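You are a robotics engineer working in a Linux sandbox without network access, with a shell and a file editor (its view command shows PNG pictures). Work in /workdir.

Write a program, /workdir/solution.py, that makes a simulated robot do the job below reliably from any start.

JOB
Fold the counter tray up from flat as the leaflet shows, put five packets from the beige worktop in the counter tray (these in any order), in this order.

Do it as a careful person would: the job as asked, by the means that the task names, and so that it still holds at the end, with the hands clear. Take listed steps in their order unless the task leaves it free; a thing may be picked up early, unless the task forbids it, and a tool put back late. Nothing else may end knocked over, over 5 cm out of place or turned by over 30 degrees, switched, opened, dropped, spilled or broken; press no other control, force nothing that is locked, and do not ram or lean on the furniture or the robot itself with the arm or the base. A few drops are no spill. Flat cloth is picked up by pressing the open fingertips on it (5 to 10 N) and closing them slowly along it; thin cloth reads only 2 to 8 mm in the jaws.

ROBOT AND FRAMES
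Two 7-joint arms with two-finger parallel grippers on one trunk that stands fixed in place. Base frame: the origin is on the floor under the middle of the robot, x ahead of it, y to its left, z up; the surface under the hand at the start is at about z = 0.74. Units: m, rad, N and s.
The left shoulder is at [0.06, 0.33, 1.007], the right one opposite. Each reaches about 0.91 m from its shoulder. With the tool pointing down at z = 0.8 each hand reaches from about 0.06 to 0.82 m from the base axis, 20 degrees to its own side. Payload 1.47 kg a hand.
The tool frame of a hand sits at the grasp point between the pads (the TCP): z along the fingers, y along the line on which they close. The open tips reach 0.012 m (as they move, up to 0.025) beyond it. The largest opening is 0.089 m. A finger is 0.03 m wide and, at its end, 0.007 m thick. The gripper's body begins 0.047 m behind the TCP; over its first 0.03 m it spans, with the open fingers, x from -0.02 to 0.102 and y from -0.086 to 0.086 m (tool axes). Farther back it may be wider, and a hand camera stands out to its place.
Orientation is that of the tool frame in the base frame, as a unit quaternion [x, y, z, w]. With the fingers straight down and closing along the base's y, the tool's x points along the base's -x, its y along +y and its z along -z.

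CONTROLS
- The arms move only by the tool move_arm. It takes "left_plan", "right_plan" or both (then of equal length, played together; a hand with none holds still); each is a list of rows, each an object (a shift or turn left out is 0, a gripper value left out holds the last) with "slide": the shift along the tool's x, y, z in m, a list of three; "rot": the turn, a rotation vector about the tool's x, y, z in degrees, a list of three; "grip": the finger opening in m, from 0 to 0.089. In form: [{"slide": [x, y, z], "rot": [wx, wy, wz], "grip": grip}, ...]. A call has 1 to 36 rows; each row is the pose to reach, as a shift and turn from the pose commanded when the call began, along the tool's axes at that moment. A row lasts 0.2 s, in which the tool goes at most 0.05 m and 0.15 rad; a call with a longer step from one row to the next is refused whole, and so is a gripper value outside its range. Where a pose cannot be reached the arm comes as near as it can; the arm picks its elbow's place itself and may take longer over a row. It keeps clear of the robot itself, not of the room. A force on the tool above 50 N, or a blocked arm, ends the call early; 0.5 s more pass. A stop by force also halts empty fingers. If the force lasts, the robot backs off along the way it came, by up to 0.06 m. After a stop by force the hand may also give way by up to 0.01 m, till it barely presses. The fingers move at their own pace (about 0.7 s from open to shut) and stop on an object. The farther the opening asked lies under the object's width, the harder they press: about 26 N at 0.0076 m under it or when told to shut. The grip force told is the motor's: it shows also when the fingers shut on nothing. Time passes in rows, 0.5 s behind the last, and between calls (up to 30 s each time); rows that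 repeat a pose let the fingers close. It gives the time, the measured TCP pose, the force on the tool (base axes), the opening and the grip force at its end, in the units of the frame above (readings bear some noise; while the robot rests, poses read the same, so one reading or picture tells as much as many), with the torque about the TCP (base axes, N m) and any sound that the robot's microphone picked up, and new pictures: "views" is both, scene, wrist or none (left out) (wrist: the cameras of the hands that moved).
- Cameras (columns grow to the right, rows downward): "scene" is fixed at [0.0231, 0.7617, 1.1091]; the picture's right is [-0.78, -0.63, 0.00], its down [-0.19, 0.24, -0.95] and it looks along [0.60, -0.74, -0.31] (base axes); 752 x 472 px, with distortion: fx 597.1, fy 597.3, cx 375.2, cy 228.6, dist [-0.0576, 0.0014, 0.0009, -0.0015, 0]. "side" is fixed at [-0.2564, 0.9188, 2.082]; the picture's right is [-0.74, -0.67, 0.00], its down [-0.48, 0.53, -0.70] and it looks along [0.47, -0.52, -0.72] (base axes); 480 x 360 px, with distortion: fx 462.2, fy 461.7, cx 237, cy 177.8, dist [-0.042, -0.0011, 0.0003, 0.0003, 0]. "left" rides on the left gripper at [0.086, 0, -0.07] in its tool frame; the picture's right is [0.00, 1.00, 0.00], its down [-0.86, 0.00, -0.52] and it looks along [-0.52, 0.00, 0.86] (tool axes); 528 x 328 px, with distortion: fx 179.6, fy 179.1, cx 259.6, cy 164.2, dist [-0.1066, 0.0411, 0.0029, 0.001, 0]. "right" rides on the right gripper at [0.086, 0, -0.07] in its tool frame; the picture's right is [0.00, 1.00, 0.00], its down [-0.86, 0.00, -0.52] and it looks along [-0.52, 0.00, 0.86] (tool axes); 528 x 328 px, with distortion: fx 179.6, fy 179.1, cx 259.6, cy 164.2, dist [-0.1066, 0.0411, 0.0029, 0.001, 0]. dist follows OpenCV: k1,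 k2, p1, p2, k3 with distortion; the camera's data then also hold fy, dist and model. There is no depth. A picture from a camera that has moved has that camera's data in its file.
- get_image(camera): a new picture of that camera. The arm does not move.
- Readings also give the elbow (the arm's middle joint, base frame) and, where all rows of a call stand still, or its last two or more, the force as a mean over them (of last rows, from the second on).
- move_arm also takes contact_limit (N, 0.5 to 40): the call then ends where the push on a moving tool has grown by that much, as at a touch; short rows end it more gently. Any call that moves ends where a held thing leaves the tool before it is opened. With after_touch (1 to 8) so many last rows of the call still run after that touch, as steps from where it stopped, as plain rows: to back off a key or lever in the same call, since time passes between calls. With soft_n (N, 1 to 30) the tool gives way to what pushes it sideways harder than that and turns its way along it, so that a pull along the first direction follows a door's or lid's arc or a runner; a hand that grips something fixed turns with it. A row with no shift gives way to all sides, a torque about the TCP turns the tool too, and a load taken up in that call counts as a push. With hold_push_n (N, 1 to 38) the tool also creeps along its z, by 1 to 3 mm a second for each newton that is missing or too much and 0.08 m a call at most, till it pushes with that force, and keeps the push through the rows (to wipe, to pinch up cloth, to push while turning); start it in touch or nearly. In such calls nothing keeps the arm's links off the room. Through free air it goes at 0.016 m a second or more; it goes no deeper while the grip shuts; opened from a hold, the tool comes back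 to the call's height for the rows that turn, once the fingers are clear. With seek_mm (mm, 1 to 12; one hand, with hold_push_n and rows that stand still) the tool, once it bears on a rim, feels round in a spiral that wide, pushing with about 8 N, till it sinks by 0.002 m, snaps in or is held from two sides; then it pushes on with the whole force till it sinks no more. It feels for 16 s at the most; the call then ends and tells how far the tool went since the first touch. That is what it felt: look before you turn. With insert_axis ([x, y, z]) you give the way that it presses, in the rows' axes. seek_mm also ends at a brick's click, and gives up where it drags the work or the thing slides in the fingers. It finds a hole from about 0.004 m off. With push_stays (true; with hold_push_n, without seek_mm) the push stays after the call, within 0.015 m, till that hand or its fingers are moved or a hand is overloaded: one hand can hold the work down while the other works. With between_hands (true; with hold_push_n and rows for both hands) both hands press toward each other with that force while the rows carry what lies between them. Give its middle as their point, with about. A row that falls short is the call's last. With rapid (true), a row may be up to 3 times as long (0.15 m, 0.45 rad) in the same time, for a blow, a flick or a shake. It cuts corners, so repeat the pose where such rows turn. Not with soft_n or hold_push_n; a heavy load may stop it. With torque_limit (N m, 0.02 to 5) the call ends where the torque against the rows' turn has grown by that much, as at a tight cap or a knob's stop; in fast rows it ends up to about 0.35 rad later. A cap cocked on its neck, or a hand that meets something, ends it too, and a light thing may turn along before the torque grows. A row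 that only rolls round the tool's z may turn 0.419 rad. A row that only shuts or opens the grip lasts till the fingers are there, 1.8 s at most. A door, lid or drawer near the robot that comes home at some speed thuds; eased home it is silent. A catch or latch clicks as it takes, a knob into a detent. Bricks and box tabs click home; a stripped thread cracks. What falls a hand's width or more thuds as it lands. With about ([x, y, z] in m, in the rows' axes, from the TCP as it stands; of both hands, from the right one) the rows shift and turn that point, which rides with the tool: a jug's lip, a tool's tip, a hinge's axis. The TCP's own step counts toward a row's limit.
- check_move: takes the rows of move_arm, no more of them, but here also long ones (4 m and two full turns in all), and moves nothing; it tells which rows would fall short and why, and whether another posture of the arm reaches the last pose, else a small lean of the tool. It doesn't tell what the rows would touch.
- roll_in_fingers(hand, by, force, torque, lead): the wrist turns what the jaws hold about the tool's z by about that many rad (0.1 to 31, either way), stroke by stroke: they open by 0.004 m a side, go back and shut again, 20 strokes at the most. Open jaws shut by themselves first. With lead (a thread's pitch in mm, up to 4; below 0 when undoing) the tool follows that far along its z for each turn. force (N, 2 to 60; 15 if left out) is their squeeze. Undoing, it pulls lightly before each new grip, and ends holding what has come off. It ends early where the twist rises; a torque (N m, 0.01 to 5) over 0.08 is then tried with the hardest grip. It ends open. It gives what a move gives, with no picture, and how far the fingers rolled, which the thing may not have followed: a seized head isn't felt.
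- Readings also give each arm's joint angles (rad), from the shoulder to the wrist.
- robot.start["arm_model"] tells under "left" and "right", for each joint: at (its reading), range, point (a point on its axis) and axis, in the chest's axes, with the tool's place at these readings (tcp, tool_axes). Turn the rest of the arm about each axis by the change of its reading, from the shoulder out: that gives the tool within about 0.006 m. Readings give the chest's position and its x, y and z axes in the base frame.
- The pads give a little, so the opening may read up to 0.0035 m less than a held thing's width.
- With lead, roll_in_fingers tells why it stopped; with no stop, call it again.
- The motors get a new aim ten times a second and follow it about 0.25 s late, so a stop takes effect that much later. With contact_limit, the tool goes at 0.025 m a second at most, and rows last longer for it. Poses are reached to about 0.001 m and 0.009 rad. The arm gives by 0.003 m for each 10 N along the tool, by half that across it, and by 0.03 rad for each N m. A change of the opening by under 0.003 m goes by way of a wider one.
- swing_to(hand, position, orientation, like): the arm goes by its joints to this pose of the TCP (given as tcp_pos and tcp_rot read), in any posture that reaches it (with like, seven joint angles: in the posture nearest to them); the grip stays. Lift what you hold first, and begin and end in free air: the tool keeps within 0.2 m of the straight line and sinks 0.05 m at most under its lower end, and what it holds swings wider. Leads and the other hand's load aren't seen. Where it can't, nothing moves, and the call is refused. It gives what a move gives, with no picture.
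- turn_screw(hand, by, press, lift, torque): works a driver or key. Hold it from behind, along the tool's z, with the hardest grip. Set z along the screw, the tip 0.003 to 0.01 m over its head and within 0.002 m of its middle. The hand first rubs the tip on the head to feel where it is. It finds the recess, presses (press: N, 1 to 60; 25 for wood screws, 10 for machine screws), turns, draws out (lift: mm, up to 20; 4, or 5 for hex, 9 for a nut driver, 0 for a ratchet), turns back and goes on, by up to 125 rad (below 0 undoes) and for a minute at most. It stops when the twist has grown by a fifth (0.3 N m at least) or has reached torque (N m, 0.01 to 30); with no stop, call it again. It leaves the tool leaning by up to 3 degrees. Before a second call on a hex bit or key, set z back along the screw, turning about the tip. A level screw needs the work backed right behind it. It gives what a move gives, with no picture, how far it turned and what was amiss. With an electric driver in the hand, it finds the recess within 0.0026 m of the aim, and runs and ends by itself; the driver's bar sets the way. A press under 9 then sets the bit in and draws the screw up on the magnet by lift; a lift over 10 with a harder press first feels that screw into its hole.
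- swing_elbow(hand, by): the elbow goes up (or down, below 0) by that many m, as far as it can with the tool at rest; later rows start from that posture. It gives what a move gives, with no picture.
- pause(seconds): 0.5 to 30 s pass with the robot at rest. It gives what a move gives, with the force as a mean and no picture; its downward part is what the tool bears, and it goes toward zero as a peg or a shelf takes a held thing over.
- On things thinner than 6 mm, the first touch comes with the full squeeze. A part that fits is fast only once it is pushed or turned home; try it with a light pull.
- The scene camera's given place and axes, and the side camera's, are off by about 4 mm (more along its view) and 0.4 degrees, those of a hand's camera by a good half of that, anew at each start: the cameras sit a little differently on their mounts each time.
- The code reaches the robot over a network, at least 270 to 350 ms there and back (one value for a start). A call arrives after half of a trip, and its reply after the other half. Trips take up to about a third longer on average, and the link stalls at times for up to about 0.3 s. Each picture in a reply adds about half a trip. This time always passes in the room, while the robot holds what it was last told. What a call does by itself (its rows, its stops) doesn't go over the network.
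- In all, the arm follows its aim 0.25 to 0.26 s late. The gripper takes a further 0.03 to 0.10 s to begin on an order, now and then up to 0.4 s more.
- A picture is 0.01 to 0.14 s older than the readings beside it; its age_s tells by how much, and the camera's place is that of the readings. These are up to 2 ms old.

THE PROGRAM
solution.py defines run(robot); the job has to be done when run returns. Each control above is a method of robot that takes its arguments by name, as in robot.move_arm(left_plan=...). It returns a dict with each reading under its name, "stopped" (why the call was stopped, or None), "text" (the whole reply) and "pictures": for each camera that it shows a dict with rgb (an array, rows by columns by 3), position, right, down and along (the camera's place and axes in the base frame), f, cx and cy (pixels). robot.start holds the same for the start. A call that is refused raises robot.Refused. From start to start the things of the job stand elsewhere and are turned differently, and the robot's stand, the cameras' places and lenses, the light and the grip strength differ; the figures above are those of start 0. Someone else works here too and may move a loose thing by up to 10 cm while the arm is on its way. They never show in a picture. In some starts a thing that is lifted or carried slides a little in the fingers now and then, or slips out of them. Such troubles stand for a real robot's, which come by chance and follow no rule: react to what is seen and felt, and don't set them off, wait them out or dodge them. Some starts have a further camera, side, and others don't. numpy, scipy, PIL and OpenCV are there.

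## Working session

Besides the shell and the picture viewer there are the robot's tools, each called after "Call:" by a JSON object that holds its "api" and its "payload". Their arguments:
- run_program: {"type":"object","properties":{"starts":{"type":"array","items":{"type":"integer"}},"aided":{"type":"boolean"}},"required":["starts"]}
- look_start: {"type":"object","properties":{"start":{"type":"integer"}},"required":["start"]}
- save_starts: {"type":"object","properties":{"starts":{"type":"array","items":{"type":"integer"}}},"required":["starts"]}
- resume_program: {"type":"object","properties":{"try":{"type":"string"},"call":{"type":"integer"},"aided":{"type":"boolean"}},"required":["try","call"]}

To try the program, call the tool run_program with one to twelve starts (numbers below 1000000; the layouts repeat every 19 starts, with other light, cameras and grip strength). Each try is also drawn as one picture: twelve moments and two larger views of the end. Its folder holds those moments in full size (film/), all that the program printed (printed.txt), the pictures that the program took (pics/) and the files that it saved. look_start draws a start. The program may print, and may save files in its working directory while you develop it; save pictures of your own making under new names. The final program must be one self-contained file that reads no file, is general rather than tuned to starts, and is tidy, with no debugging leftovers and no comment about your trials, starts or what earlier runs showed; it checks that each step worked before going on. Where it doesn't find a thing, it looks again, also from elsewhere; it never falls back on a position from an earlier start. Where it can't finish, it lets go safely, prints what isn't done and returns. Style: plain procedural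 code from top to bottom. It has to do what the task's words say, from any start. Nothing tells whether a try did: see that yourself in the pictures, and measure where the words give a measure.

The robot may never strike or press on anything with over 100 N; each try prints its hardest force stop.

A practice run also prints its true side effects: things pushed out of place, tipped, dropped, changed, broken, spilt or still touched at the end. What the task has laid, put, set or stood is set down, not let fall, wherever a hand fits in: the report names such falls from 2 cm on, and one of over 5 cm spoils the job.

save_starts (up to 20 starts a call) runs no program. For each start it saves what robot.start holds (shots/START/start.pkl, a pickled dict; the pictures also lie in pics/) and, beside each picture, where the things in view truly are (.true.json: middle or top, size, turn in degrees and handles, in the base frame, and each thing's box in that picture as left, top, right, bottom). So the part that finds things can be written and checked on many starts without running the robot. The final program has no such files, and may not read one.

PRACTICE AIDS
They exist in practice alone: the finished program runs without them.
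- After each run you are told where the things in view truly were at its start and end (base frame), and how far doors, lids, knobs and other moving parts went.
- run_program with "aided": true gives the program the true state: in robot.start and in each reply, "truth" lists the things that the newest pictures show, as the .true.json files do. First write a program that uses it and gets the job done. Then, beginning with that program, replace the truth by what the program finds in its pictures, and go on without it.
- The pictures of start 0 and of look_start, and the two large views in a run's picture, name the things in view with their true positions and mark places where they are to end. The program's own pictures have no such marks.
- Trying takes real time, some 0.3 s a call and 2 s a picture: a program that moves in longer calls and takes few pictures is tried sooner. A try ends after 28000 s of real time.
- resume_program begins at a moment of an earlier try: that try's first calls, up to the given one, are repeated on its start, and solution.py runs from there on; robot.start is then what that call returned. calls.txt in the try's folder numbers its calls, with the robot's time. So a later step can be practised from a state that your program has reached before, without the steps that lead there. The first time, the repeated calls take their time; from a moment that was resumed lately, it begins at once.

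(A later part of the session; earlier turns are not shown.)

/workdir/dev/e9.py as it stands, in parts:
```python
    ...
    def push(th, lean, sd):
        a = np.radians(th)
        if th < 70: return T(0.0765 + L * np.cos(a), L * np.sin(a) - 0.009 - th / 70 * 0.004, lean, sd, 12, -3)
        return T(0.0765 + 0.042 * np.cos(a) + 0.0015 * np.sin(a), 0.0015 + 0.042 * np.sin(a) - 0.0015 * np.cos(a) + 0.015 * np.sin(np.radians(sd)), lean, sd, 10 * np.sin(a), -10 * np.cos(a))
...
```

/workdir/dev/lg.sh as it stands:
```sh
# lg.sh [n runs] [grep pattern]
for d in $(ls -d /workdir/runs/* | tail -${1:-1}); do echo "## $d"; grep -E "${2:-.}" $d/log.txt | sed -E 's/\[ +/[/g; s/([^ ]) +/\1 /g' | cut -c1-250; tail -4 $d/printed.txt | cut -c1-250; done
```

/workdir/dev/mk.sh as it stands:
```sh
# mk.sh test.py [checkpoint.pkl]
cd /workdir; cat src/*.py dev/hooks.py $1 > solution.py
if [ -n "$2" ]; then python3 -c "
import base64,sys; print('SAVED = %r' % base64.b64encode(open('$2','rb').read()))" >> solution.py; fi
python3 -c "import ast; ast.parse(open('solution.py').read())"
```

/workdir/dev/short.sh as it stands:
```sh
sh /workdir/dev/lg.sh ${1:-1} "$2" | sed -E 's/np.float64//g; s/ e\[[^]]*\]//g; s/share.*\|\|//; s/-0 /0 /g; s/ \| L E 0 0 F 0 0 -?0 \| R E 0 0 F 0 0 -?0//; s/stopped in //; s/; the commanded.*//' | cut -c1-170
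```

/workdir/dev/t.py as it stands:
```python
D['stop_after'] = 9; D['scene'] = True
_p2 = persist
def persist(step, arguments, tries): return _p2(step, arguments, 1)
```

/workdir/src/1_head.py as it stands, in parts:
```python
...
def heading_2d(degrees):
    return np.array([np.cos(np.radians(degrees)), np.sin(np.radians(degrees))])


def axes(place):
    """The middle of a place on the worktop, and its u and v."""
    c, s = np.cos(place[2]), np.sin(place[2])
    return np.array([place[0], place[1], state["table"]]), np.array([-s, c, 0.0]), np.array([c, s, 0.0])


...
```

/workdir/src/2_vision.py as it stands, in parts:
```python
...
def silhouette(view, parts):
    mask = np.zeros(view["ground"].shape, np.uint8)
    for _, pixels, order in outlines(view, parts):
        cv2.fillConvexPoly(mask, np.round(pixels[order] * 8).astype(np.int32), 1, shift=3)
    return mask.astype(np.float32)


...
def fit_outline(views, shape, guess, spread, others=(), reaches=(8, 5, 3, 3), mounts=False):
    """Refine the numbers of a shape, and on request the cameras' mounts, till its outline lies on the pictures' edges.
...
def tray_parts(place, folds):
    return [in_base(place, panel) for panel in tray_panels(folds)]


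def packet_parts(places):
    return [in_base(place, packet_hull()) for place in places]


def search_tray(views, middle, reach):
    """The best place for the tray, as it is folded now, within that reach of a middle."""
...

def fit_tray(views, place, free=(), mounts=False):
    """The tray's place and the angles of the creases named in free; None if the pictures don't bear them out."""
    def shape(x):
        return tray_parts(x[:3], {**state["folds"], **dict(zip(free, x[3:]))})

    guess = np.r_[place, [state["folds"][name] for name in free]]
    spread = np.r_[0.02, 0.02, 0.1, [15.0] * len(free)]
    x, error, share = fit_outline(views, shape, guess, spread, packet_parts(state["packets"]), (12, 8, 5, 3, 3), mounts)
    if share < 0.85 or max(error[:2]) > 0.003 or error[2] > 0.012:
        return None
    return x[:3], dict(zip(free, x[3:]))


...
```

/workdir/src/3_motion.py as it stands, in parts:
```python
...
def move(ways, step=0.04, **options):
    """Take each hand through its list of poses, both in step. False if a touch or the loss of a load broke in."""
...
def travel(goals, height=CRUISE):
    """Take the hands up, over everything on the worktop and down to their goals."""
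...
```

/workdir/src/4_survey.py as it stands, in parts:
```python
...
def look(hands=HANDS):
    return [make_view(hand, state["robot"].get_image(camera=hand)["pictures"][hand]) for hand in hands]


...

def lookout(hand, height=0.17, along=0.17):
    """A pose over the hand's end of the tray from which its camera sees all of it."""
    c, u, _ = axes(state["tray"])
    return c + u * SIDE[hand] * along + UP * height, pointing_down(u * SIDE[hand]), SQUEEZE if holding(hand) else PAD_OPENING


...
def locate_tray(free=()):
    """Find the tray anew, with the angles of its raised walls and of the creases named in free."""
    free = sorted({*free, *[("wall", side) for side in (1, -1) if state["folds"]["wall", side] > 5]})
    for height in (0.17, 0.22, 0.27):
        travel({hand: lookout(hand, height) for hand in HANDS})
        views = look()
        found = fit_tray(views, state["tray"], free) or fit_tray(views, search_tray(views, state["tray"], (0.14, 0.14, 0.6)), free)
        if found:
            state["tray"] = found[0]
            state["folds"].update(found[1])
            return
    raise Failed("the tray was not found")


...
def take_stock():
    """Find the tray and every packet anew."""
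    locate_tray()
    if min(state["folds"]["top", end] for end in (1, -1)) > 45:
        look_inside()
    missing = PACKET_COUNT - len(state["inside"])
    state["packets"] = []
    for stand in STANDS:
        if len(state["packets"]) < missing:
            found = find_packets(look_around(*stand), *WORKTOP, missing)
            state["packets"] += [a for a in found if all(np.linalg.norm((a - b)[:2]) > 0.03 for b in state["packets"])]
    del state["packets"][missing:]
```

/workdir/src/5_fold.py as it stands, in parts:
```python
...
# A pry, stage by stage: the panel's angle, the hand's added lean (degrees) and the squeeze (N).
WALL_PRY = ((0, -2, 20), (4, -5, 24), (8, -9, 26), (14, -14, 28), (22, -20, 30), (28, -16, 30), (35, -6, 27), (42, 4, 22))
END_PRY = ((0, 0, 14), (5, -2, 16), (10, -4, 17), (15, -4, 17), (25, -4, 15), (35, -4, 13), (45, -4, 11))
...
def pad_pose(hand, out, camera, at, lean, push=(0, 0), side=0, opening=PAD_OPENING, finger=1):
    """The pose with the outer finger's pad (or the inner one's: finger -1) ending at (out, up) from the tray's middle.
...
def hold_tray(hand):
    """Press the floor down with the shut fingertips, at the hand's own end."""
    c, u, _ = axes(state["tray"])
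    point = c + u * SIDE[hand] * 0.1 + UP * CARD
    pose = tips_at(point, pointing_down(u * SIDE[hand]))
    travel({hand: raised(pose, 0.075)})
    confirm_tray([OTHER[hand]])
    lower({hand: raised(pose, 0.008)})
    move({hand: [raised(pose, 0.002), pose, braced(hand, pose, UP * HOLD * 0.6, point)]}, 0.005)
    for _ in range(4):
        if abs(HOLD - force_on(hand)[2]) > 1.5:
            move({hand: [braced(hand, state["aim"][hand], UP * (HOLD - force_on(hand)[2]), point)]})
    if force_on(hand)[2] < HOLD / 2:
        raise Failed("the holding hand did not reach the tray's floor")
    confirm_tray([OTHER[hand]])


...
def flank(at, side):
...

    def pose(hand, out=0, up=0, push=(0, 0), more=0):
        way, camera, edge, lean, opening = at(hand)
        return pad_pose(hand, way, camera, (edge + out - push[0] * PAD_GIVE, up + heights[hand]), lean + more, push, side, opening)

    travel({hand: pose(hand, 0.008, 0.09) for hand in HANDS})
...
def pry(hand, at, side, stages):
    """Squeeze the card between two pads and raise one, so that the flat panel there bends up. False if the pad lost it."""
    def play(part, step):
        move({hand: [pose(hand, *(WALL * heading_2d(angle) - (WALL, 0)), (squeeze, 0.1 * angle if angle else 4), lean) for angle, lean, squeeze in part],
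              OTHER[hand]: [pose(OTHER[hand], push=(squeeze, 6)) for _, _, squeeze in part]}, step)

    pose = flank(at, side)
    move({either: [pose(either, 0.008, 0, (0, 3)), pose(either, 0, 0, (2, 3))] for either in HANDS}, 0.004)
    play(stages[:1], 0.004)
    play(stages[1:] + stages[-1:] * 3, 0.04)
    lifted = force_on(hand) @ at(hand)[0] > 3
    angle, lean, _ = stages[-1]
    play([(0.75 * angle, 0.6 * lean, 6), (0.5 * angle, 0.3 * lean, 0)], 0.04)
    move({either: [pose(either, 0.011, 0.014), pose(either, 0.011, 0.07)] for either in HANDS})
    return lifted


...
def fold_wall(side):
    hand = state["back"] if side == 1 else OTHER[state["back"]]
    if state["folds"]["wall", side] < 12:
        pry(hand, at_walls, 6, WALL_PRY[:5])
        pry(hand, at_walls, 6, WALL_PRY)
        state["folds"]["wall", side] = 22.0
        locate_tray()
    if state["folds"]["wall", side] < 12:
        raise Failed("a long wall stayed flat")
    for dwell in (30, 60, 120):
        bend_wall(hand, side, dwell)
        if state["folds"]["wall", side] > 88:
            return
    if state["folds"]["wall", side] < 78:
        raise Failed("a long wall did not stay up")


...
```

```bash
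cd /workdir; python3 - <<'E'
import re
s=open('src/5_fold.py').read()
s=s.replace("WALL_PRY = ((0, -2, 20), (4, -5, 24), (8, -9, 26), (14, -14, 28), (22, -20, 30), (28, -16, 30), (35, -6, 27), (42, 4, 22))",
"WALL_PRY = ((0, -2, 22), (4, -5, 27), (8, -9, 31), (14, -14, 34), (22, -20, 37), (28, -20, 37), (35, -16, 33), (42, -10, 27), (48, -4, 22))")
s=s.replace("""    def pose(hand, out=0, up=0, push=(0, 0), more=0):
        way, camera, edge, lean, opening = at(hand)
        return pad_pose(hand, way, camera, (edge + out - push[0] * PAD_GIVE, up + heights[hand]), lean + more, push, side, opening)
""","""    def pose(hand, out=0, up=0, push=(0, 0), more=0, wider=0):
        way, camera, edge, lean, opening = at(hand)
        return pad_pose(hand, way, camera, (edge + out - push[0] * PAD_GIVE, up + heights[hand]), lean + more, push, side, opening + wider)
""")
s=s.replace("""    def play(part, step):
        move({hand: [pose(hand, *(WALL * heading_2d(angle) - (WALL, 0)), (squeeze, 0.1 * angle if angle else 4), lean) for angle, lean, squeeze in part],
              OTHER[hand]: [pose(OTHER[hand], push=(squeeze, 6)) for _, _, squeeze in part]}, step)
""","""    def play(part, step, wider=0):
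        move({hand: [pose(hand, *(WALL * heading_2d(angle) - (WALL, 0)), (squeeze, 0.1 * angle if angle else 4), lean, wider) for angle, lean, squeeze in part],
              OTHER[hand]: [pose(OTHER[hand], push=(squeeze, 10)) for _, _, squeeze in part]}, step)
""")
s=s.replace("play(stages[1:] + stages[-1:] * 3, 0.04)","play(stages[1:] + stages[-1:] * 3, 0.04, 0.004)")
s=s.replace("play([(0.75 * angle, 0.6 * lean, 6), (0.5 * angle, 0.3 * lean, 0)], 0.04)","play([(0.75 * angle, 0.6 * lean, 6), (0.5 * angle, 0.3 * lean, 0)], 0.04, 0.008)")
s=s.replace("""    if state["folds"]["wall", side] < 12:
        pry(hand, at_walls, 6, WALL_PRY[:5])
        pry(hand, at_walls, 6, WALL_PRY)
        state["folds"]["wall", side] = 22.0
        locate_tray()
    if state["folds"]["wall", side] < 12:
""","""    for _ in range(4):
        if state["folds"]["wall", side] < 15:
            pry(hand, at_walls, 6, WALL_PRY)
            state["folds"]["wall", side] = 18.0
            locate_tray()
    if state["folds"]["wall", side] < 12:
""")
open('src/5_fold.py','w').write(s)
E
sh dev/mk.sh dev/t.py runs/073_start3/cp_54.pkl
```

```text
(no output)
```

Call:
{"api": "resume_program", "payload": {"try": "073_start3", "call": 54, "aided": true}}

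```text
start 3: the program ran to its end; ended at 172 s after 58 calls; force stops 0; side effects: none; picture: runs/085_start3/film.png
truly, at the start (base frame, m): counter tray middle [0.597, 0.04, 0.741], turned -113.0 degrees; packet middle [0.455, 0.416, 0.76], turned -97.0 degrees; counter tray inside top [0.6, 0.039, 0.743], turned -113.0 degrees; packet middle [0.553, 0.356, 0.76], turned -106.0 degrees; packet middle [0.565, -0.295, 0.76], turned -85.0 degrees; packet middle [0.472, -0.268, 0.76], turned -111.0 degrees; packet middle [0.695, 0.38, 0.76], turned -88.0 degrees; counter tray left front ear middle [0.574, 0.25, 0.741], turned to 0.0 degrees (shut 90.0, open 0.0); counter tray left inner wall middle [0.689, 0.261, 0.741], turned to 0.0 degrees (shut 90.0, open 0.0); counter tray left wall top middle [0.677, 0.234, 0.741], turned to 0.0 degrees (shut 90.0, open 0.0); counter tray left outer wall middle [0.666, 0.206, 0.741], turned to 0.0 degrees (shut 90.0, open 0.0); counter tray right front ear middle [0.432, -0.091, 0.741], turned to 0.0 degrees (shut 90.0, open 0.0); counter tray front wall middle [0.501, 0.08, 0.741], turned to 0.0 degrees (shut 90.0, open 0.0); counter tray right outer wall middle [0.527, -0.126, 0.741], turned to 0.0 degrees (shut 90.0, open 0.0); counter tray right wall top middle [0.516, -0.153, 0.741], turned to 0.0 degrees (shut 90.0, open 0.0); counter tray right inner wall middle [0.505, -0.181, 0.741], turned to 0.0 degrees (shut 90.0, open 0.0)
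truly, at the end (base frame, m): counter tray middle [0.555, 0.004, 0.741], turned -114.0 degrees; packet middle [0.566, -0.323, 0.76], turned -86.0 degrees; counter tray inside top [0.559, 0.002, 0.743], turned -114.0 degrees; packet middle [0.443, -0.341, 0.76], turned -111.0 degrees; packet middle [0.455, 0.416, 0.76], turned -97.0 degrees; packet middle [0.695, 0.38, 0.76], turned -88.0 degrees; packet middle [0.553, 0.356, 0.76], turned -106.0 degrees; counter tray back wall middle [0.645, -0.036, 0.757], turned to 36.7 degrees (shut 90.0, open 0.0); counter tray front wall middle [0.461, 0.046, 0.742], turned to 0.2 degrees (shut 90.0, open 0.0); counter tray right back ear middle [0.569, -0.204, 0.757], turned to 0.0 degrees (shut 90.0, open 0.0); counter tray left back ear middle [0.719, 0.133, 0.757], turned to 0.0 degrees (shut 90.0, open 0.0); counter tray left front ear middle [0.537, 0.214, 0.742], turned to 0.1 degrees (shut 90.0, open 0.0); counter tray right front ear middle [0.388, -0.123, 0.742], turned to 0.1 degrees (shut 90.0, open 0.0); counter tray right outer wall middle [0.483, -0.161, 0.742], turned to 0.1 degrees (shut 90.0, open 0.0); counter tray left outer wall middle [0.628, 0.169, 0.742], turned to 0.1 degrees (shut 90.0, open 0.0); leaflet middle [0.898, 0.009, 0.873], turned -93.0 degrees
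truly, parts that move: counter tray left front ear turns from 90 (shut) to 0 (open) degrees: 0 at the start, 0 to 0.1 on the way, 0.1 at the end; counter tray left inner wall turns from 90 (shut) to 0 (open) degrees: 0 at the start, 0 to 0 on the way, -0 at the end; counter tray left wall top turns from 90 (shut) to 0 (open) degrees: 0 at the start, 0 to 0 on the way, 0 at the end; counter tray left outer wall turns from 90 (shut) to 0 (open) degrees: 0 at the start, 0 to 0.1 on the way, 0.1 at the end; counter tray right front ear turns from 90 (shut) to 0 (open) degrees: 0 at the start, 0 to 0.1 on the way, 0.1 at the end; counter tray front wall turns from 90 (shut) to 0 (open) degrees: 0 at the start, 0 to 0.2 on the way, 0.2 at the end; counter tray right outer wall turns from 90 (shut) to 0 (open) degrees: 0 at the start, -0.1 to 0.1 on the way, 0.1 at the end; counter tray right wall top turns from 90 (shut) to 0 (open) degrees: 0 at the start, 0 to 0 on the way, 0 at the end
Stopped: the tray was not where it had been seen. Not done: fold the far wall up; fold the near wall up; bring the ends within reach; fold the left ears in; fold the right ears in; roll the left end over and lock it; roll the right end over and lock it; put five packets in the tray.
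```

```bash
cd /workdir; sh dev/short.sh 1 'play|STOP|FAIL|==|sweep|located|heard|REACH'
```

```text
## /workdir/runs/085_start3
   70 play:1 l f[2 -14 3] g58.8/8 | r f[0 19 11] g58.1/13 W 0 0
   72 play:1 l f[2 -20 7] g59.5/11 | r f[-4 19 8] g64.3/12 W 40 0
   74 play:1 l f[0 -4 12] g57.9/4 | r f[0 0 1] g63.5/0 W 15 0
  located 79 [553 5 -23] err [0.3 -0.9 0.1]  W 14 0
   92 play:1 l f[1 -14 3] g59.0/8 | r f[-1 18 9] g59.3/11 W 14 0
   94 play:1 l f[1 -9 1] g58.2/5 | r f[-1 7 4] g61.7/5 W 73 0
   96 play:1 l f[1 -1 9] g54.0/3 | r f[0 0 0] g63.5/0 W 37 0
      STOP 97 row 3 (left hand): the held thing left the tool
  located 103 [556 3 -24] err [1.1 -0.6 -0. ]  W 37 0
FAILED 107 the tray was not where it had been seen [('fold_wall', 816), ('bend_wall', 792), ('flank', 756), ('g', 1299)] W 37 0
Stopped: the tray was not where it had been seen. Not done: fold the far wall up; fold the near wall up; bring the ends within reach; fold the left ears in; fold the righ
```

```bash
cd /workdir; tail -8 runs/085_start3/log.txt | cut -c1-220; cat dev/showfit.py; ls runs/085_start3/*.pkl
```

```text
      STOP 97 stopped in row 3 (left hand): the held thing left the tool; the commanded pose is now the measured one
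   99 pry:13 l e[0. -0.8 -1.7] f[0 0 -1] g56.1/0 | r e[-1.4 -0.2 -0.9] f[-1 0 0] g55.7/0 W 37 0 | L E 0 0 F 0 0 -0 | R E 0 0 F 0 0 0
  located 103 [556   3 -24] err [ 1.1 -0.6 -0. ] share 0.98 sd [0.3 0.3 0.1] wall-1=0 wall1=18 || W 37 0 | L E 0 0 F 0 0 -0 | R E 0 0 F 0 0 0
  NOFIT 107 share 0.58 sd [0.6 1.4 0.1] W 37 0 | L E 0 0 F 0 0 -0 | R E 0 0 F 0 0 0
FAILED 107 the tray was not where it had been seen [('fold_wall', 816), ('bend_wall', 792), ('flank', 756), ('g', 1299)] W 37 0 | L E 0 0 F 0 0 -0 | R E 0 0 F 0 0 0
   now W 37 0 | L E 0 0 F 0 0 -0 | R E 0 0 F 0 0 0
   110 let_go:13 l e[0.7 0.7 -0.4] f[1 1 0] g56.1/0 W 37 0 | L E 0 0 F 0 0 -0 | R E 0 0 F 0 0 0
   112 let_go:13 r e[-1.1 1.  1. ] f[1 0 1] g55.7/0 W 37 0 | L E 0 0 F 0 0 -0 | R E 0 0 F 0 0 0
import sys,pickle
exec(open('/workdir/src/1_head.py').read()+open('/workdir/src/2_vision.py').read())
np.set_printoptions(precision=3,suppress=True,linewidth=200)
views,place,free,st,truth=pickle.load(open(sys.argv[1],'rb')); state.update(st); views=[{k:(x.astype(np.float32) if getattr(x,'dtype',0)==np.float16 else x) for k,x in w.items()} for w in views]
shape=lambda x: tray_parts(x[:3],{**state['folds'],**dict(zip(free,x[3:]))})
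guess=np.r_[place,[state['folds'][n] for n in free]]
x,err,share=fit_outline(views,shape,guess,np.r_[.02,.02,.1,[15.]*len(free)],packet_parts(state['packets']),(12,8,5,3,3))
print(guess,x,err,share,truth.get('counter tray'))
ims=[]
for v in views:
    im=np.dstack([v['ground']*120+v['bright']*.3,v['bright']*.6+v['yellow']*100,v['colour']*200+v['bright']*.2]).clip(0,255).astype(np.uint8)
    im=cv2.resize(im,None,fx=2,fy=2)
    for _,px,o in outlines(v,shape(x)+packet_parts(state['packets'])): cv2.polylines(im,[np.round(px[o]*2+.5).astype(np.int32)],True,(255,255,255),1)
    m=edge_matches(v,shape(x),3,np.zeros_like(v['ground']))
    if m:
        for g in m['goal']: cv2.circle(im,tuple(np.round(g*2+.5).astype(int)),1,(0,255,0),-1)
    ims.append(im[:570])
cv2.imwrite('/workdir/tmp/a.png',np.vstack(ims))
runs/085_start3/fit_107.pkl
```

```bash
cd /workdir; python3 - <<'E'
s=open('src/2_vision.py').read()
s=s.replace('''def fit_tray(views, place, free=(), mounts=False):
''','''def scan_folds(views, place, free):
    """Try all angles for the creases named in free, and keep those whose silhouette fits plainly better."""
    folds, maps = state["folds"], [view["colour"] * (1 - view["yellow"]) - view["ground"] for view in views]

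    def score(change):
        parts = tray_parts(place, {**folds, **change})
        seen = sum((silhouette(view, parts) * image).sum() for view, image in zip(views, maps))
        return seen - sum(abs(angle - folds[name]) for name, angle in change.items())

    for name in free:
        if name[0] in ("wall", "ear"):
            changes = [{name: angle} for angle in range(-20 * (name[0] == "ear"), 111, 5)]
        else:
            changes = [{("outer", name[1]): outer, ("top", name[1]): curl, ("inner", name[1]): curl}
                       for outer in range(0, 91, 10) for curl in range(0, 91, 10) if name[0] == "outer"]
        folds.update(max([{}] + changes, key=score))


def fit_tray(views, place, free=(), mounts=False):
''')
open('src/2_vision.py','w').write(s)
s=open('src/4_survey.py').read()
s=s.replace('''def lookout(hand, height=0.17, along=0.17):
    """A pose over the hand's end of the tray from which its camera sees all of it."""
    c, u, _ = axes(state["tray"])
    return c + u * SIDE[hand] * along + UP * height,''','''def lookout(hand, height=0.17, along=0.17, across=0.0):
    """A pose over the hand's end of the tray from which its camera sees all of it."""
    c, u, v = axes(state["tray"])
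    return c + (u * along + v * across) * SIDE[hand] + UP * height,''')
s=s.replace('''    free = sorted({*free, *[("wall", side) for side in (1, -1) if state["folds"]["wall", side] > 5]})
    for height in (0.17, 0.22, 0.27):
        travel({hand: lookout(hand, height) for hand in HANDS})
        views = look()
        found = fit_tray(views, state["tray"], free) or fit_tray(views, search_tray(views, state["tray"], (0.14, 0.14, 0.6)), free)
        if found:
            state["tray"] = found[0]
            state["folds"].update(found[1])
            return
''','''    free = sorted({*free, *[("wall", side) for side in (1, -1) if state["folds"]["wall", side] > 5]}, reverse=True)
    believed = state["folds"]
    for height, across in ((0.17, 0.06), (0.22, -0.06), (0.27, 0.06)):
        travel({hand: lookout(hand, height, across=across) for hand in HANDS})
        views = look()
        state["folds"] = dict(believed)
        place = search_tray(views, state["tray"], (0.14, 0.14, 0.6))
        for _ in range(2):
            place, *_ = fit_outline(views, lambda x: tray_parts(x, state["folds"]), place, (0.02, 0.02, 0.1), packet_parts(state["packets"]))
            scan_folds(views, place, free)
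        found = fit_tray(views, place, free)
        if found:
            state["tray"] = found[0]
            state["folds"].update(found[1])
            return
    state["folds"] = believed
''')
s=s.replace('''    """Find the tray and every packet anew."""
    locate_tray()
''','''    """Find the tray, the angles of its creases and every packet anew."""
    locate_tray(state["folds"])
''')
open('src/4_survey.py','w').write(s)
s=open('src/5_fold.py').read()
s=s.replace('''            state["folds"]["wall", side] = 18.0
            locate_tray()
''','''            locate_tray([("wall", side)])
''')
open('src/5_fold.py','w').write(s)
E
sh dev/mk.sh dev/t.py runs/073_start3/cp_54.pkl
```

```text
(no output)
```

Call:
{"api": "resume_program", "payload": {"try": "073_start3", "call": 54, "aided": true}}

```text
start 3: the program ran to its end; ended at 984 s after 439 calls; force stops 0; side effects: none; picture: runs/086_start3/film.png
truly, at the start (base frame, m): counter tray middle [0.597, 0.04, 0.741], turned -113.0 degrees; packet middle [0.455, 0.416, 0.76], turned -97.0 degrees; counter tray inside top [0.6, 0.039, 0.743], turned -113.0 degrees; packet middle [0.553, 0.356, 0.76], turned -106.0 degrees; packet middle [0.565, -0.295, 0.76], turned -85.0 degrees; packet middle [0.472, -0.268, 0.76], turned -111.0 degrees; packet middle [0.695, 0.38, 0.76], turned -88.0 degrees; counter tray left front ear middle [0.574, 0.25, 0.741], turned to 0.0 degrees (shut 90.0, open 0.0); counter tray left inner wall middle [0.689, 0.261, 0.741], turned to 0.0 degrees (shut 90.0, open 0.0); counter tray left wall top middle [0.677, 0.234, 0.741], turned to 0.0 degrees (shut 90.0, open 0.0); counter tray left outer wall middle [0.666, 0.206, 0.741], turned to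 0.0 degrees (shut 90.0, open 0.0); counter tray right front ear middle [0.432, -0.091, 0.741], turned to 0.0 degrees (shut 90.0, open 0.0); counter tray front wall middle [0.501, 0.08, 0.741], turned to 0.0 degrees (shut 90.0, open 0.0); counter tray right outer wall middle [0.527, -0.126, 0.741], turned to 0.0 degrees (shut 90.0, open 0.0); counter tray right wall top middle [0.516, -0.153, 0.741], turned to 0.0 degrees (shut 90.0, open 0.0); counter tray right inner wall middle [0.505, -0.181, 0.741], turned to 0.0 degrees (shut 90.0, open 0.0)
truly, at the end (base frame, m): counter tray middle [0.527, 0.024, 0.741], turned -111.0 degrees; packet middle [0.566, -0.323, 0.76], turned -86.0 degrees; counter tray inside top [0.531, 0.022, 0.743], turned -111.0 degrees; packet middle [0.443, -0.341, 0.76], turned -111.0 degrees; packet middle [0.455, 0.416, 0.76], turned -97.0 degrees; packet middle [0.695, 0.38, 0.76], turned -88.0 degrees; packet middle [0.553, 0.356, 0.76], turned -106.0 degrees; counter tray right wall top middle [0.474, -0.117, 0.794], turned to 93.7 degrees (shut 90.0, open 0.0); counter tray left wall top middle [0.581, 0.164, 0.794], turned to 94.1 degrees (shut 90.0, open 0.0); counter tray right front ear middle [0.433, -0.101, 0.769], turned to 89.6 degrees (shut 90.0, open 0.0); counter tray right outer wall middle [0.472, -0.12, 0.768], turned to 89.5 degrees (shut 90.0, open 0.0); counter tray right inner wall middle [0.475, -0.113, 0.768], turned to 85.5 degrees (shut 90.0, open 0.0); counter tray left outer wall middle [0.582, 0.167, 0.768], turned to 89.5 degrees (shut 90.0, open 0.0); counter tray left inner wall middle [0.579, 0.161, 0.768], turned to 85.1 degrees (shut 90.0, open 0.0); counter tray right back ear middle [0.515, -0.132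, 0.769], turned to 89.6 degrees (shut 90.0, open 0.0); counter tray left front ear middle [0.54, 0.18, 0.769], turned to 89.6 degrees (shut 90.0, open 0.0)
truly, parts that move: counter tray left front ear turns from 90 (shut) to 0 (open) degrees: 0 at the start, -24.3 to 148 on the way, 89.6 at the end; counter tray left inner wall turns from 90 (shut) to 0 (open) degrees: 0 at the start, 0 to 110.5 on the way, 85.1 at the end; counter tray left wall top turns from 90 (shut) to 0 (open) degrees: 0 at the start, 0 to 97.9 on the way, 94.1 at the end; counter tray left outer wall turns from 90 (shut) to 0 (open) degrees: 0 at the start, -0.1 to 92 on the way, 89.5 at the end; counter tray right front ear turns from 90 (shut) to 0 (open) degrees: 0 at the start, -24.3 to 152.3 on the way, 89.6 at the end; counter tray front wall turns from 90 (shut) to 0 (open) degrees: 0 at the start, 0 to 146.4 on the way, 86.1 at the end; counter tray right outer wall turns from 90 (shut) to 0 (open) degrees: 0 at the start, -0.1 to 90.6 on the way, 89.5 at the end; counter tray right wall top turns from 90 (shut) to 0 (open) degrees: 0 at the start, 0 to 98.2 on the way, 93.7 at the end
Stopped: dev stop. Not done: put five packets in the tray.
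```

```bash
cd /workdir; sed -i 's/s\/share.\*\\|\\|\/\/; /s\/ sd \\[[^]]*\\]\/\/; /' dev/short.sh; cat dev/short.sh; sh dev/short.sh 1 'play|STOP|FAIL|==|sweep|located|heard|REACH|NOFIT'
```

```text
sh /workdir/dev/lg.sh ${1:-1} "$2" | sed -E 's/np.float64//g; s/ e\[[^]]*\]//g; s/ sd \[[^]]*\]//; s/-0 /0 /g; s/ \| L E 0 0 F 0 0 -?0 \| R E 0 0 F 0 0 -?0//; s/stopped in //; s/; the commanded.*//' | cut -c1-170
## /workdir/runs/086_start3
   67 play:1 l f[1 -14 2] g59.0/8 | r f[-1 19 7] g58.6/12 W 0 0
   69 play:1 l f[3 -20 6] g60.4/12 | r f[-3 18 6] g63.2/10 W 40 0
   71 play:1 l f[0 2 4] g56.9/0 | r f[-1 0 0] g64.1/0 W 16 0
  located 77 [547 11 -22] err [1.1 -0.5 -0.1] share 1.00 wall-1=0 wall1=14 || W 15 0
   90 play:1 l f[1 -12 3] g58.9/7 | r f[-2 19 9] g57.5/11 W 15 0
   92 play:1 l f[0 -10 4] g57.2/5 | r f[0 8 2] g62.1/4 W 71 0
   94 play:1 l f[2 -5 12] g57.6/5 | r f[0 0 0] g64.4/0 W 35 1
  located 100 [548 9 -22] err [0.2 -1. -0.4] share 1.00 wall-1=0 wall1=32 || W 35 1
   112 sweep:7 l f[0 -4 7] g57.3/4 | r f[0 0 0] g56.0/0 W 35 1
   114 sweep:7 l f[0 -6 4] g57.6/4 | r f[-3 11 12] g32.5/5 W 139 1 | L E -5 0 F 0 0 0 | R E -5 0 F 0 0 0
   116 sweep:7 l f[1 -6 4] g57.6/4 | r f[-2 11 10] g32.5/5 W 142 1 | L E -10 0 F 0 0 0 | R E -10 0 F 0 0 0
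   118 sweep:7 l f[1 -5 5] g57.6/4 | r f[-1 13 12] g32.5/5 W 144 1 | L E -15 0 F 0 0 0 | R E -15 0 F 0 0 0
   120 sweep:7 l f[1 -6 6] g57.6/4 | r f[0 14 12] g32.5/6 W 145 1 | L E -19 0 F 0 0 0 | R E -19 0 F 0 0 0
   123 sweep:7 l f[0 -2 6] g56.9/2 | r f[1 0 1] g46.8/0 W 88 0 | L E -13 0 F 0 0 0 | R E -12 0 F 0 0 0
  located 129 [546 8 -24] err [0.6 -0.2 -0.5] share 1.00 ear1-1=-13 ear11=-14 wall-1=0 wall1=88 || W 88 0 | L E -13 0 F 0 0 0 | R E -12 0 F 0 0 0
== fold_wall(1,) W 88 0 | L E -13 0 F 0 0 0 | R E -12 0 F 0 0 0 call 129 t=228
   141 play:1 l f[2 -15 -1] g58.7/7 | r f[-2 20 15] g33.5/8 W 88 0 | L E -13 0 F 0 0 0 | R E -12 0 F 0 0 0
   143 play:1 l f[0 0 0] g60.4/0 | r f[-3 10 18] g31.0/3 W 89 20 | L E -13 0 F 0 0 0 | R E -12 0 F 0 0 0
   145 play:1 l f[-1 0 0] g64.7/0 | r f[2 1 3] g31.6/0 W 88 20 | L E -13 0 F 0 0 0 | R E -12 0 F 0 0 0
  located 151 [537 11 -24] err [1.2 -0.6 -0.1] share 0.99 wall-1=15 wall1=78 || W 79 15 | L E -13 0 F 0 0 0 | R E -12 0 F 0 0 0
   162 play:1 l f[1 -15 4] g59.2/8 | r f[-1 21 14] g33.7/10 W 81 18 | L E -13 0 F 0 0 0 | R E -12 0 F 0 0 0
   164 play:1 l f[1 -5 1] g60.9/3 | r f[-3 11 17] g31.5/4 W 85 74 | L E -13 0 F 0 0 0 | R E -12 0 F 0 0 0 tilt 2
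   166 play:1 l f[1 -1 0] g64.0/0 | r f[2 1 4] g31.4/0 W 85 44 | L E -13 0 F 0 0 0 | R E -12 0 F 0 0 0
  located 172 [531 14 -25] err [1. -0.6 -0.5] share 1.00 wall-1=31 wall1=84 || W 85 38 | L E -13 0 F 0 0 0 | R E -12 0 F 0 0 0
   183 sweep:7 l f[0 0 0] g56.0/0 | r f[-1 1 4] g29.9/0 W 85 38 | L E -13 0 F 0 0 0 | R E -12 0 F 0 0 0
   185 sweep:7 l f[1 -13 16] g32.3/6 | r f[-1 5 4] g30.8/2 W 85 141 | L E -13 -7 F 0 0 0 | R E -12 -7 F 0 0 0
   188 sweep:7 l f[1 -1 -1] g45.9/0 | r f[1 -1 2] g29.9/0 W 85 87 | L E -13 -9 F 0 0 0 | R E -12 -9 F 0 0 0
  located 193 [530 16 -26] err [0.9 -0. -0.5] share 1.00 ear-1-1=-10 ear-11=-10 wall-1=86 wall1=85 || W 85 87 | L E -13 -9 F 0 0 0 | R E -12 -9 F 0 0 0
   204 sweep:7 l f[0 0 0] g41.0/0 | r f[1 4 8] g30.3/1 W 85 87 | L E -13 -9 F 0 0 0 | R E -12 -9 F 0 0 0
   206 sweep:7 l f[1 -7 11] g30.5/3 | r f[0 7 8] g30.7/3 W 85 144 | L E -13 -16 F 0 0 0 | R E -12 -16 F 0 0 0
   208 sweep:7 l f[1 -4 10] g30.6/1 | r f[-1 7 10] g30.7/3 W 85 144 | L E -13 -19 F 0 0 0 | R E -12 -19 F 0 0 0
   210 sweep:7 l f[0 -4 10] g30.6/3 | r f[-1 8 9] g30.7/3 W 85 145 | L E -13 -20 F 0 0 0 | R E -12 -20 F 0 0 0
   212 sweep:7 l f[-1 -4 10] g30.6/2 | r f[0 7 8] g30.7/3 W 85 145 | L E -13 -21 F 0 0 0 | R E -12 -21 F 0 0 0
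   214 sweep:7 l f[0 -6 10] g30.9/2 | r f[0 8 8] g30.7/3 W 85 145 | L E -13 -21 F 0 0 0 | R E -12 -21 F 0 0 0
   216 sweep:7 l f[0 -6 11] g30.9/2 | r f[-1 7 9] g30.7/2 W 85 146 | L E -13 -22 F 0 0 0 | R E -12 -22 F 0 0 0
   218 sweep:7 l f[-1 -6 9] g30.9/2 | r f[-2 7 9] g30.7/2 W 85 146 | L E -13 -23 F 0 0 0 | R E -12 -23 F 0 0 0
   220 sweep:7 l f[-1 -5 10] g30.9/2 | r f[0 7 9] g30.7/3 W 85 146 | L E -13 -23 F 0 0 0 | R E -12 -23 F 0 0 0
   224 sweep:7 l f[-1 1 0] g46.0/0 | r f[1 2 6] g29.9/0 W 85 87 | L E -13 -10 F 0 0 0 | R E -12 -10 F 0 0 0
  located 230 [531 16 -27] err [1.2 -0.9 -0.6] share 1.00 ear-1-1=-11 ear-11=-11 wall-1=86 wall1=85 || W 85 87 | L E -13 -10 F 0 0 0 | R E -12 -10 F 0 0 0
   241 sweep:7 l f[1 0 0] g39.7/0 | r f[0 4 8] g29.9/1 W 85 87 | L E -13 -10 F 0 0 0 | R E -12 -10 F 0 0 0
   243 sweep:7 l f[2 -9 11] g31.4/4 | r f[-2 5 11] g30.6/2 W 85 144 | L E -13 -17 F 0 0 0 | R E -12 -17 F 0 0 0
   245 sweep:7 l f[1 -5 9] g30.8/2 | r f[-2 6 10] g30.0/2 W 85 145 | L E -13 -20 F 0 0 0 | R E -12 -20 F 0 0 0
   247 sweep:7 l f[1 -5 10] g30.2/1 | r f[-3 4 10] g30.0/2 W 85 145 | L E -13 -21 F 0 0 0 | R E -12 -21 F 0 0 0
   249 sweep:7 l f[1 -5 10] g30.2/1 | r f[-2 5 11] g30.0/2 W 85 145 | L E -13 -21 F 0 0 0 | R E -12 -21 F 0 0 0
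   251 sweep:7 l f[1 -6 10] g30.8/2 | r f[-2 5 11] g30.0/2 W 85 146 | L E -13 -22 F 0 0 0 | R E -12 -22 F 0 0 0
   253 sweep:7 l f[1 -4 10] g30.8/2 | r f[-2 5 10] g30.0/1 W 85 146 | L E -13 -23 F 0 0 0 | R E -12 -23 F 0 0 0
   255 sweep:7 l f[1 -7 11] g30.8/2 | r f[-3 5 10] g30.0/1 W 85 146 | L E -13 -24 F 0 0 0 | R E -12 -24 F 0 0 0
   257 sweep:7 l f[1 -5 10] g30.8/2 | r f[-2 5 11] g30.0/2 W 85 146 | L E -13 -24 F 0 0 0 | R E -12 -24 F 0 0 0
   263 sweep:7 l f[1 -1 0] g46.0/0 | r f[0 2 8] g30.0/0 W 85 88 | L E -12 -11 F 0 0 0 | R E -12 -11 F 0 0 0
  located 268 [533 17 -27] err [0.5 -0.4 -0.3] share 1.00 ear-1-1=-12 ear-11=-11 wall-1=86 wall1=85 || W 85 88 | L E -12 -11 F 0 0 0 | R E -12 -11 F 0 0 0
== fold_wall(-1,) W 85 88 | L E -12 -11 F 0 0 0 | R E -12 -11 F 0 0 0 call 268 t=619
  located 271 [532 16 -27] err [0.4 -0.5 -0.3] share 1.00 wall-1=86 wall1=85 || W 85 88 | L E -12 -11 F 0 0 0 | R E -12 -11 F 0 0 0
  located 292 [531 19 -21] err [1.4 -0.8 -0.2] share 1.00 wall-1=86 wall1=85 || W 85 88 | L E -12 -11 F 0 0 0 | R E -12 -11 F 0 0 0
  located 295 [531 19 -21] err [1.3 -1. -0.2] share 1.00 wall-1=86 wall1=85 || W 85 88 | L E -12 -11 F 0 0 0 | R E -12 -11 F 0 0 0
== make_room W 85 88 | L E -12 -11 F 0 0 0 | R E -12 -11 F 0 0 0 call 295 t=653
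  located 325 [531 19 -21] err [0.6 -0.2 -0.1] share 1.00 ear-11=90 ear11=86 wall-1=83 wall1=81 || W 82 85 | L E 90 86 F 0 0 0 | R E -12 -11 F 0 0 0
== fold_ears('left',) W 82 85 | L E 90 86 F 0 0 0 | R E -12 -11 F 0 0 0 call 325 t=708
  located 356 [529 20 -21] err [1.3 -0.4 -0.2] share 1.00 ear-1-1=86 ear1-1=56 wall-1=83 wall1=82 || W 82 84 | L E 90 86 F 0 0 0 | R E 94 89 F 0 0 0
== fold_ears('right',) W 82 84 | L E 90 86 F 0 0 0 | R E 94 89 F 0 0 0 call 356 t=765
   368 play:1 l f[15 -2 5] g59.3/8 | r f[-13 1 6] g59.0/8 W 82 84 | L E 90 86 F 0 0 0 | R E 94 89 F 0 0 0
   370 play:1 l f[10 -1 7] g62.0/6 | r f[-9 1 5] g58.7/6 W 82 84 | L E 90 86 F 0 15 32 | R E 94 89 F 0 0 0
   372 play:1 l f[0 1 0] g63.7/0 | r f[-2 -1 10] g57.2/2 W 82 84 | L E 90 86 F 1 2 13 | R E 94 89 F 0 0 0
  located 377 [530 20 -21] err [0.8 -1. -0.2] share 1.00 wall-1=83 wall1=82 || W 82 84 | L E 90 86 F 0 2 13 | R E 94 89 F 0 0 0
      heard click, click
  located 425 [529 19 -21] err [1. -0.6 -0.4] share 1.00 wall-1=84 wall1=87 || W 82 84 | L E 90 90 F 90 94 85 | R E 94 89 F 0 0 0
== fold_end('left',) W 82 84 | L E 90 90 F 90 94 85 | R E 94 89 F 0 0 0 call 425 t=875
   438 play:1 l f[13 0 8] g59.3/8 | r f[-11 0 2] g57.8/6 W 82 84 | L E 90 90 F 90 94 85 | R E 94 89 F 0 0 0
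   440 play:1 l f[10 -1 9] g58.0/7 | r f[-8 0 5] g61.6/5 W 82 84 | L E 90 90 F 90 94 85 | R E 94 89 F 0 17 32
   442 play:1 l f[3 -2 10] g57.6/3 | r f[0 1 1] g64.1/0 W 82 84 | L E 90 90 F 90 94 85 | R E 94 89 F 0 4 13
  located 447 [529 22 -21] err [1.4 -1.2 -0.2] share 1.00 wall-1=84 wall1=87 || W 82 84 | L E 90 90 F 90 94 85 | R E 94 89 F 0 3 12
      heard click, click
  located 493 [528 24 -21] err [1.2 -0.4 -0.2] share 1.00 wall-1=85 wall1=86 || W 86 86 | L E 90 90 F 90 94 85 | R E 90 90 F 90 94 86
== fold_end('right',) W 86 86 | L E 90 90 F 90 94 85 | R E 90 90 F 90 94 86 call 493 t=982
Stopped: dev stop. Not done: put five packets in the tray.
```

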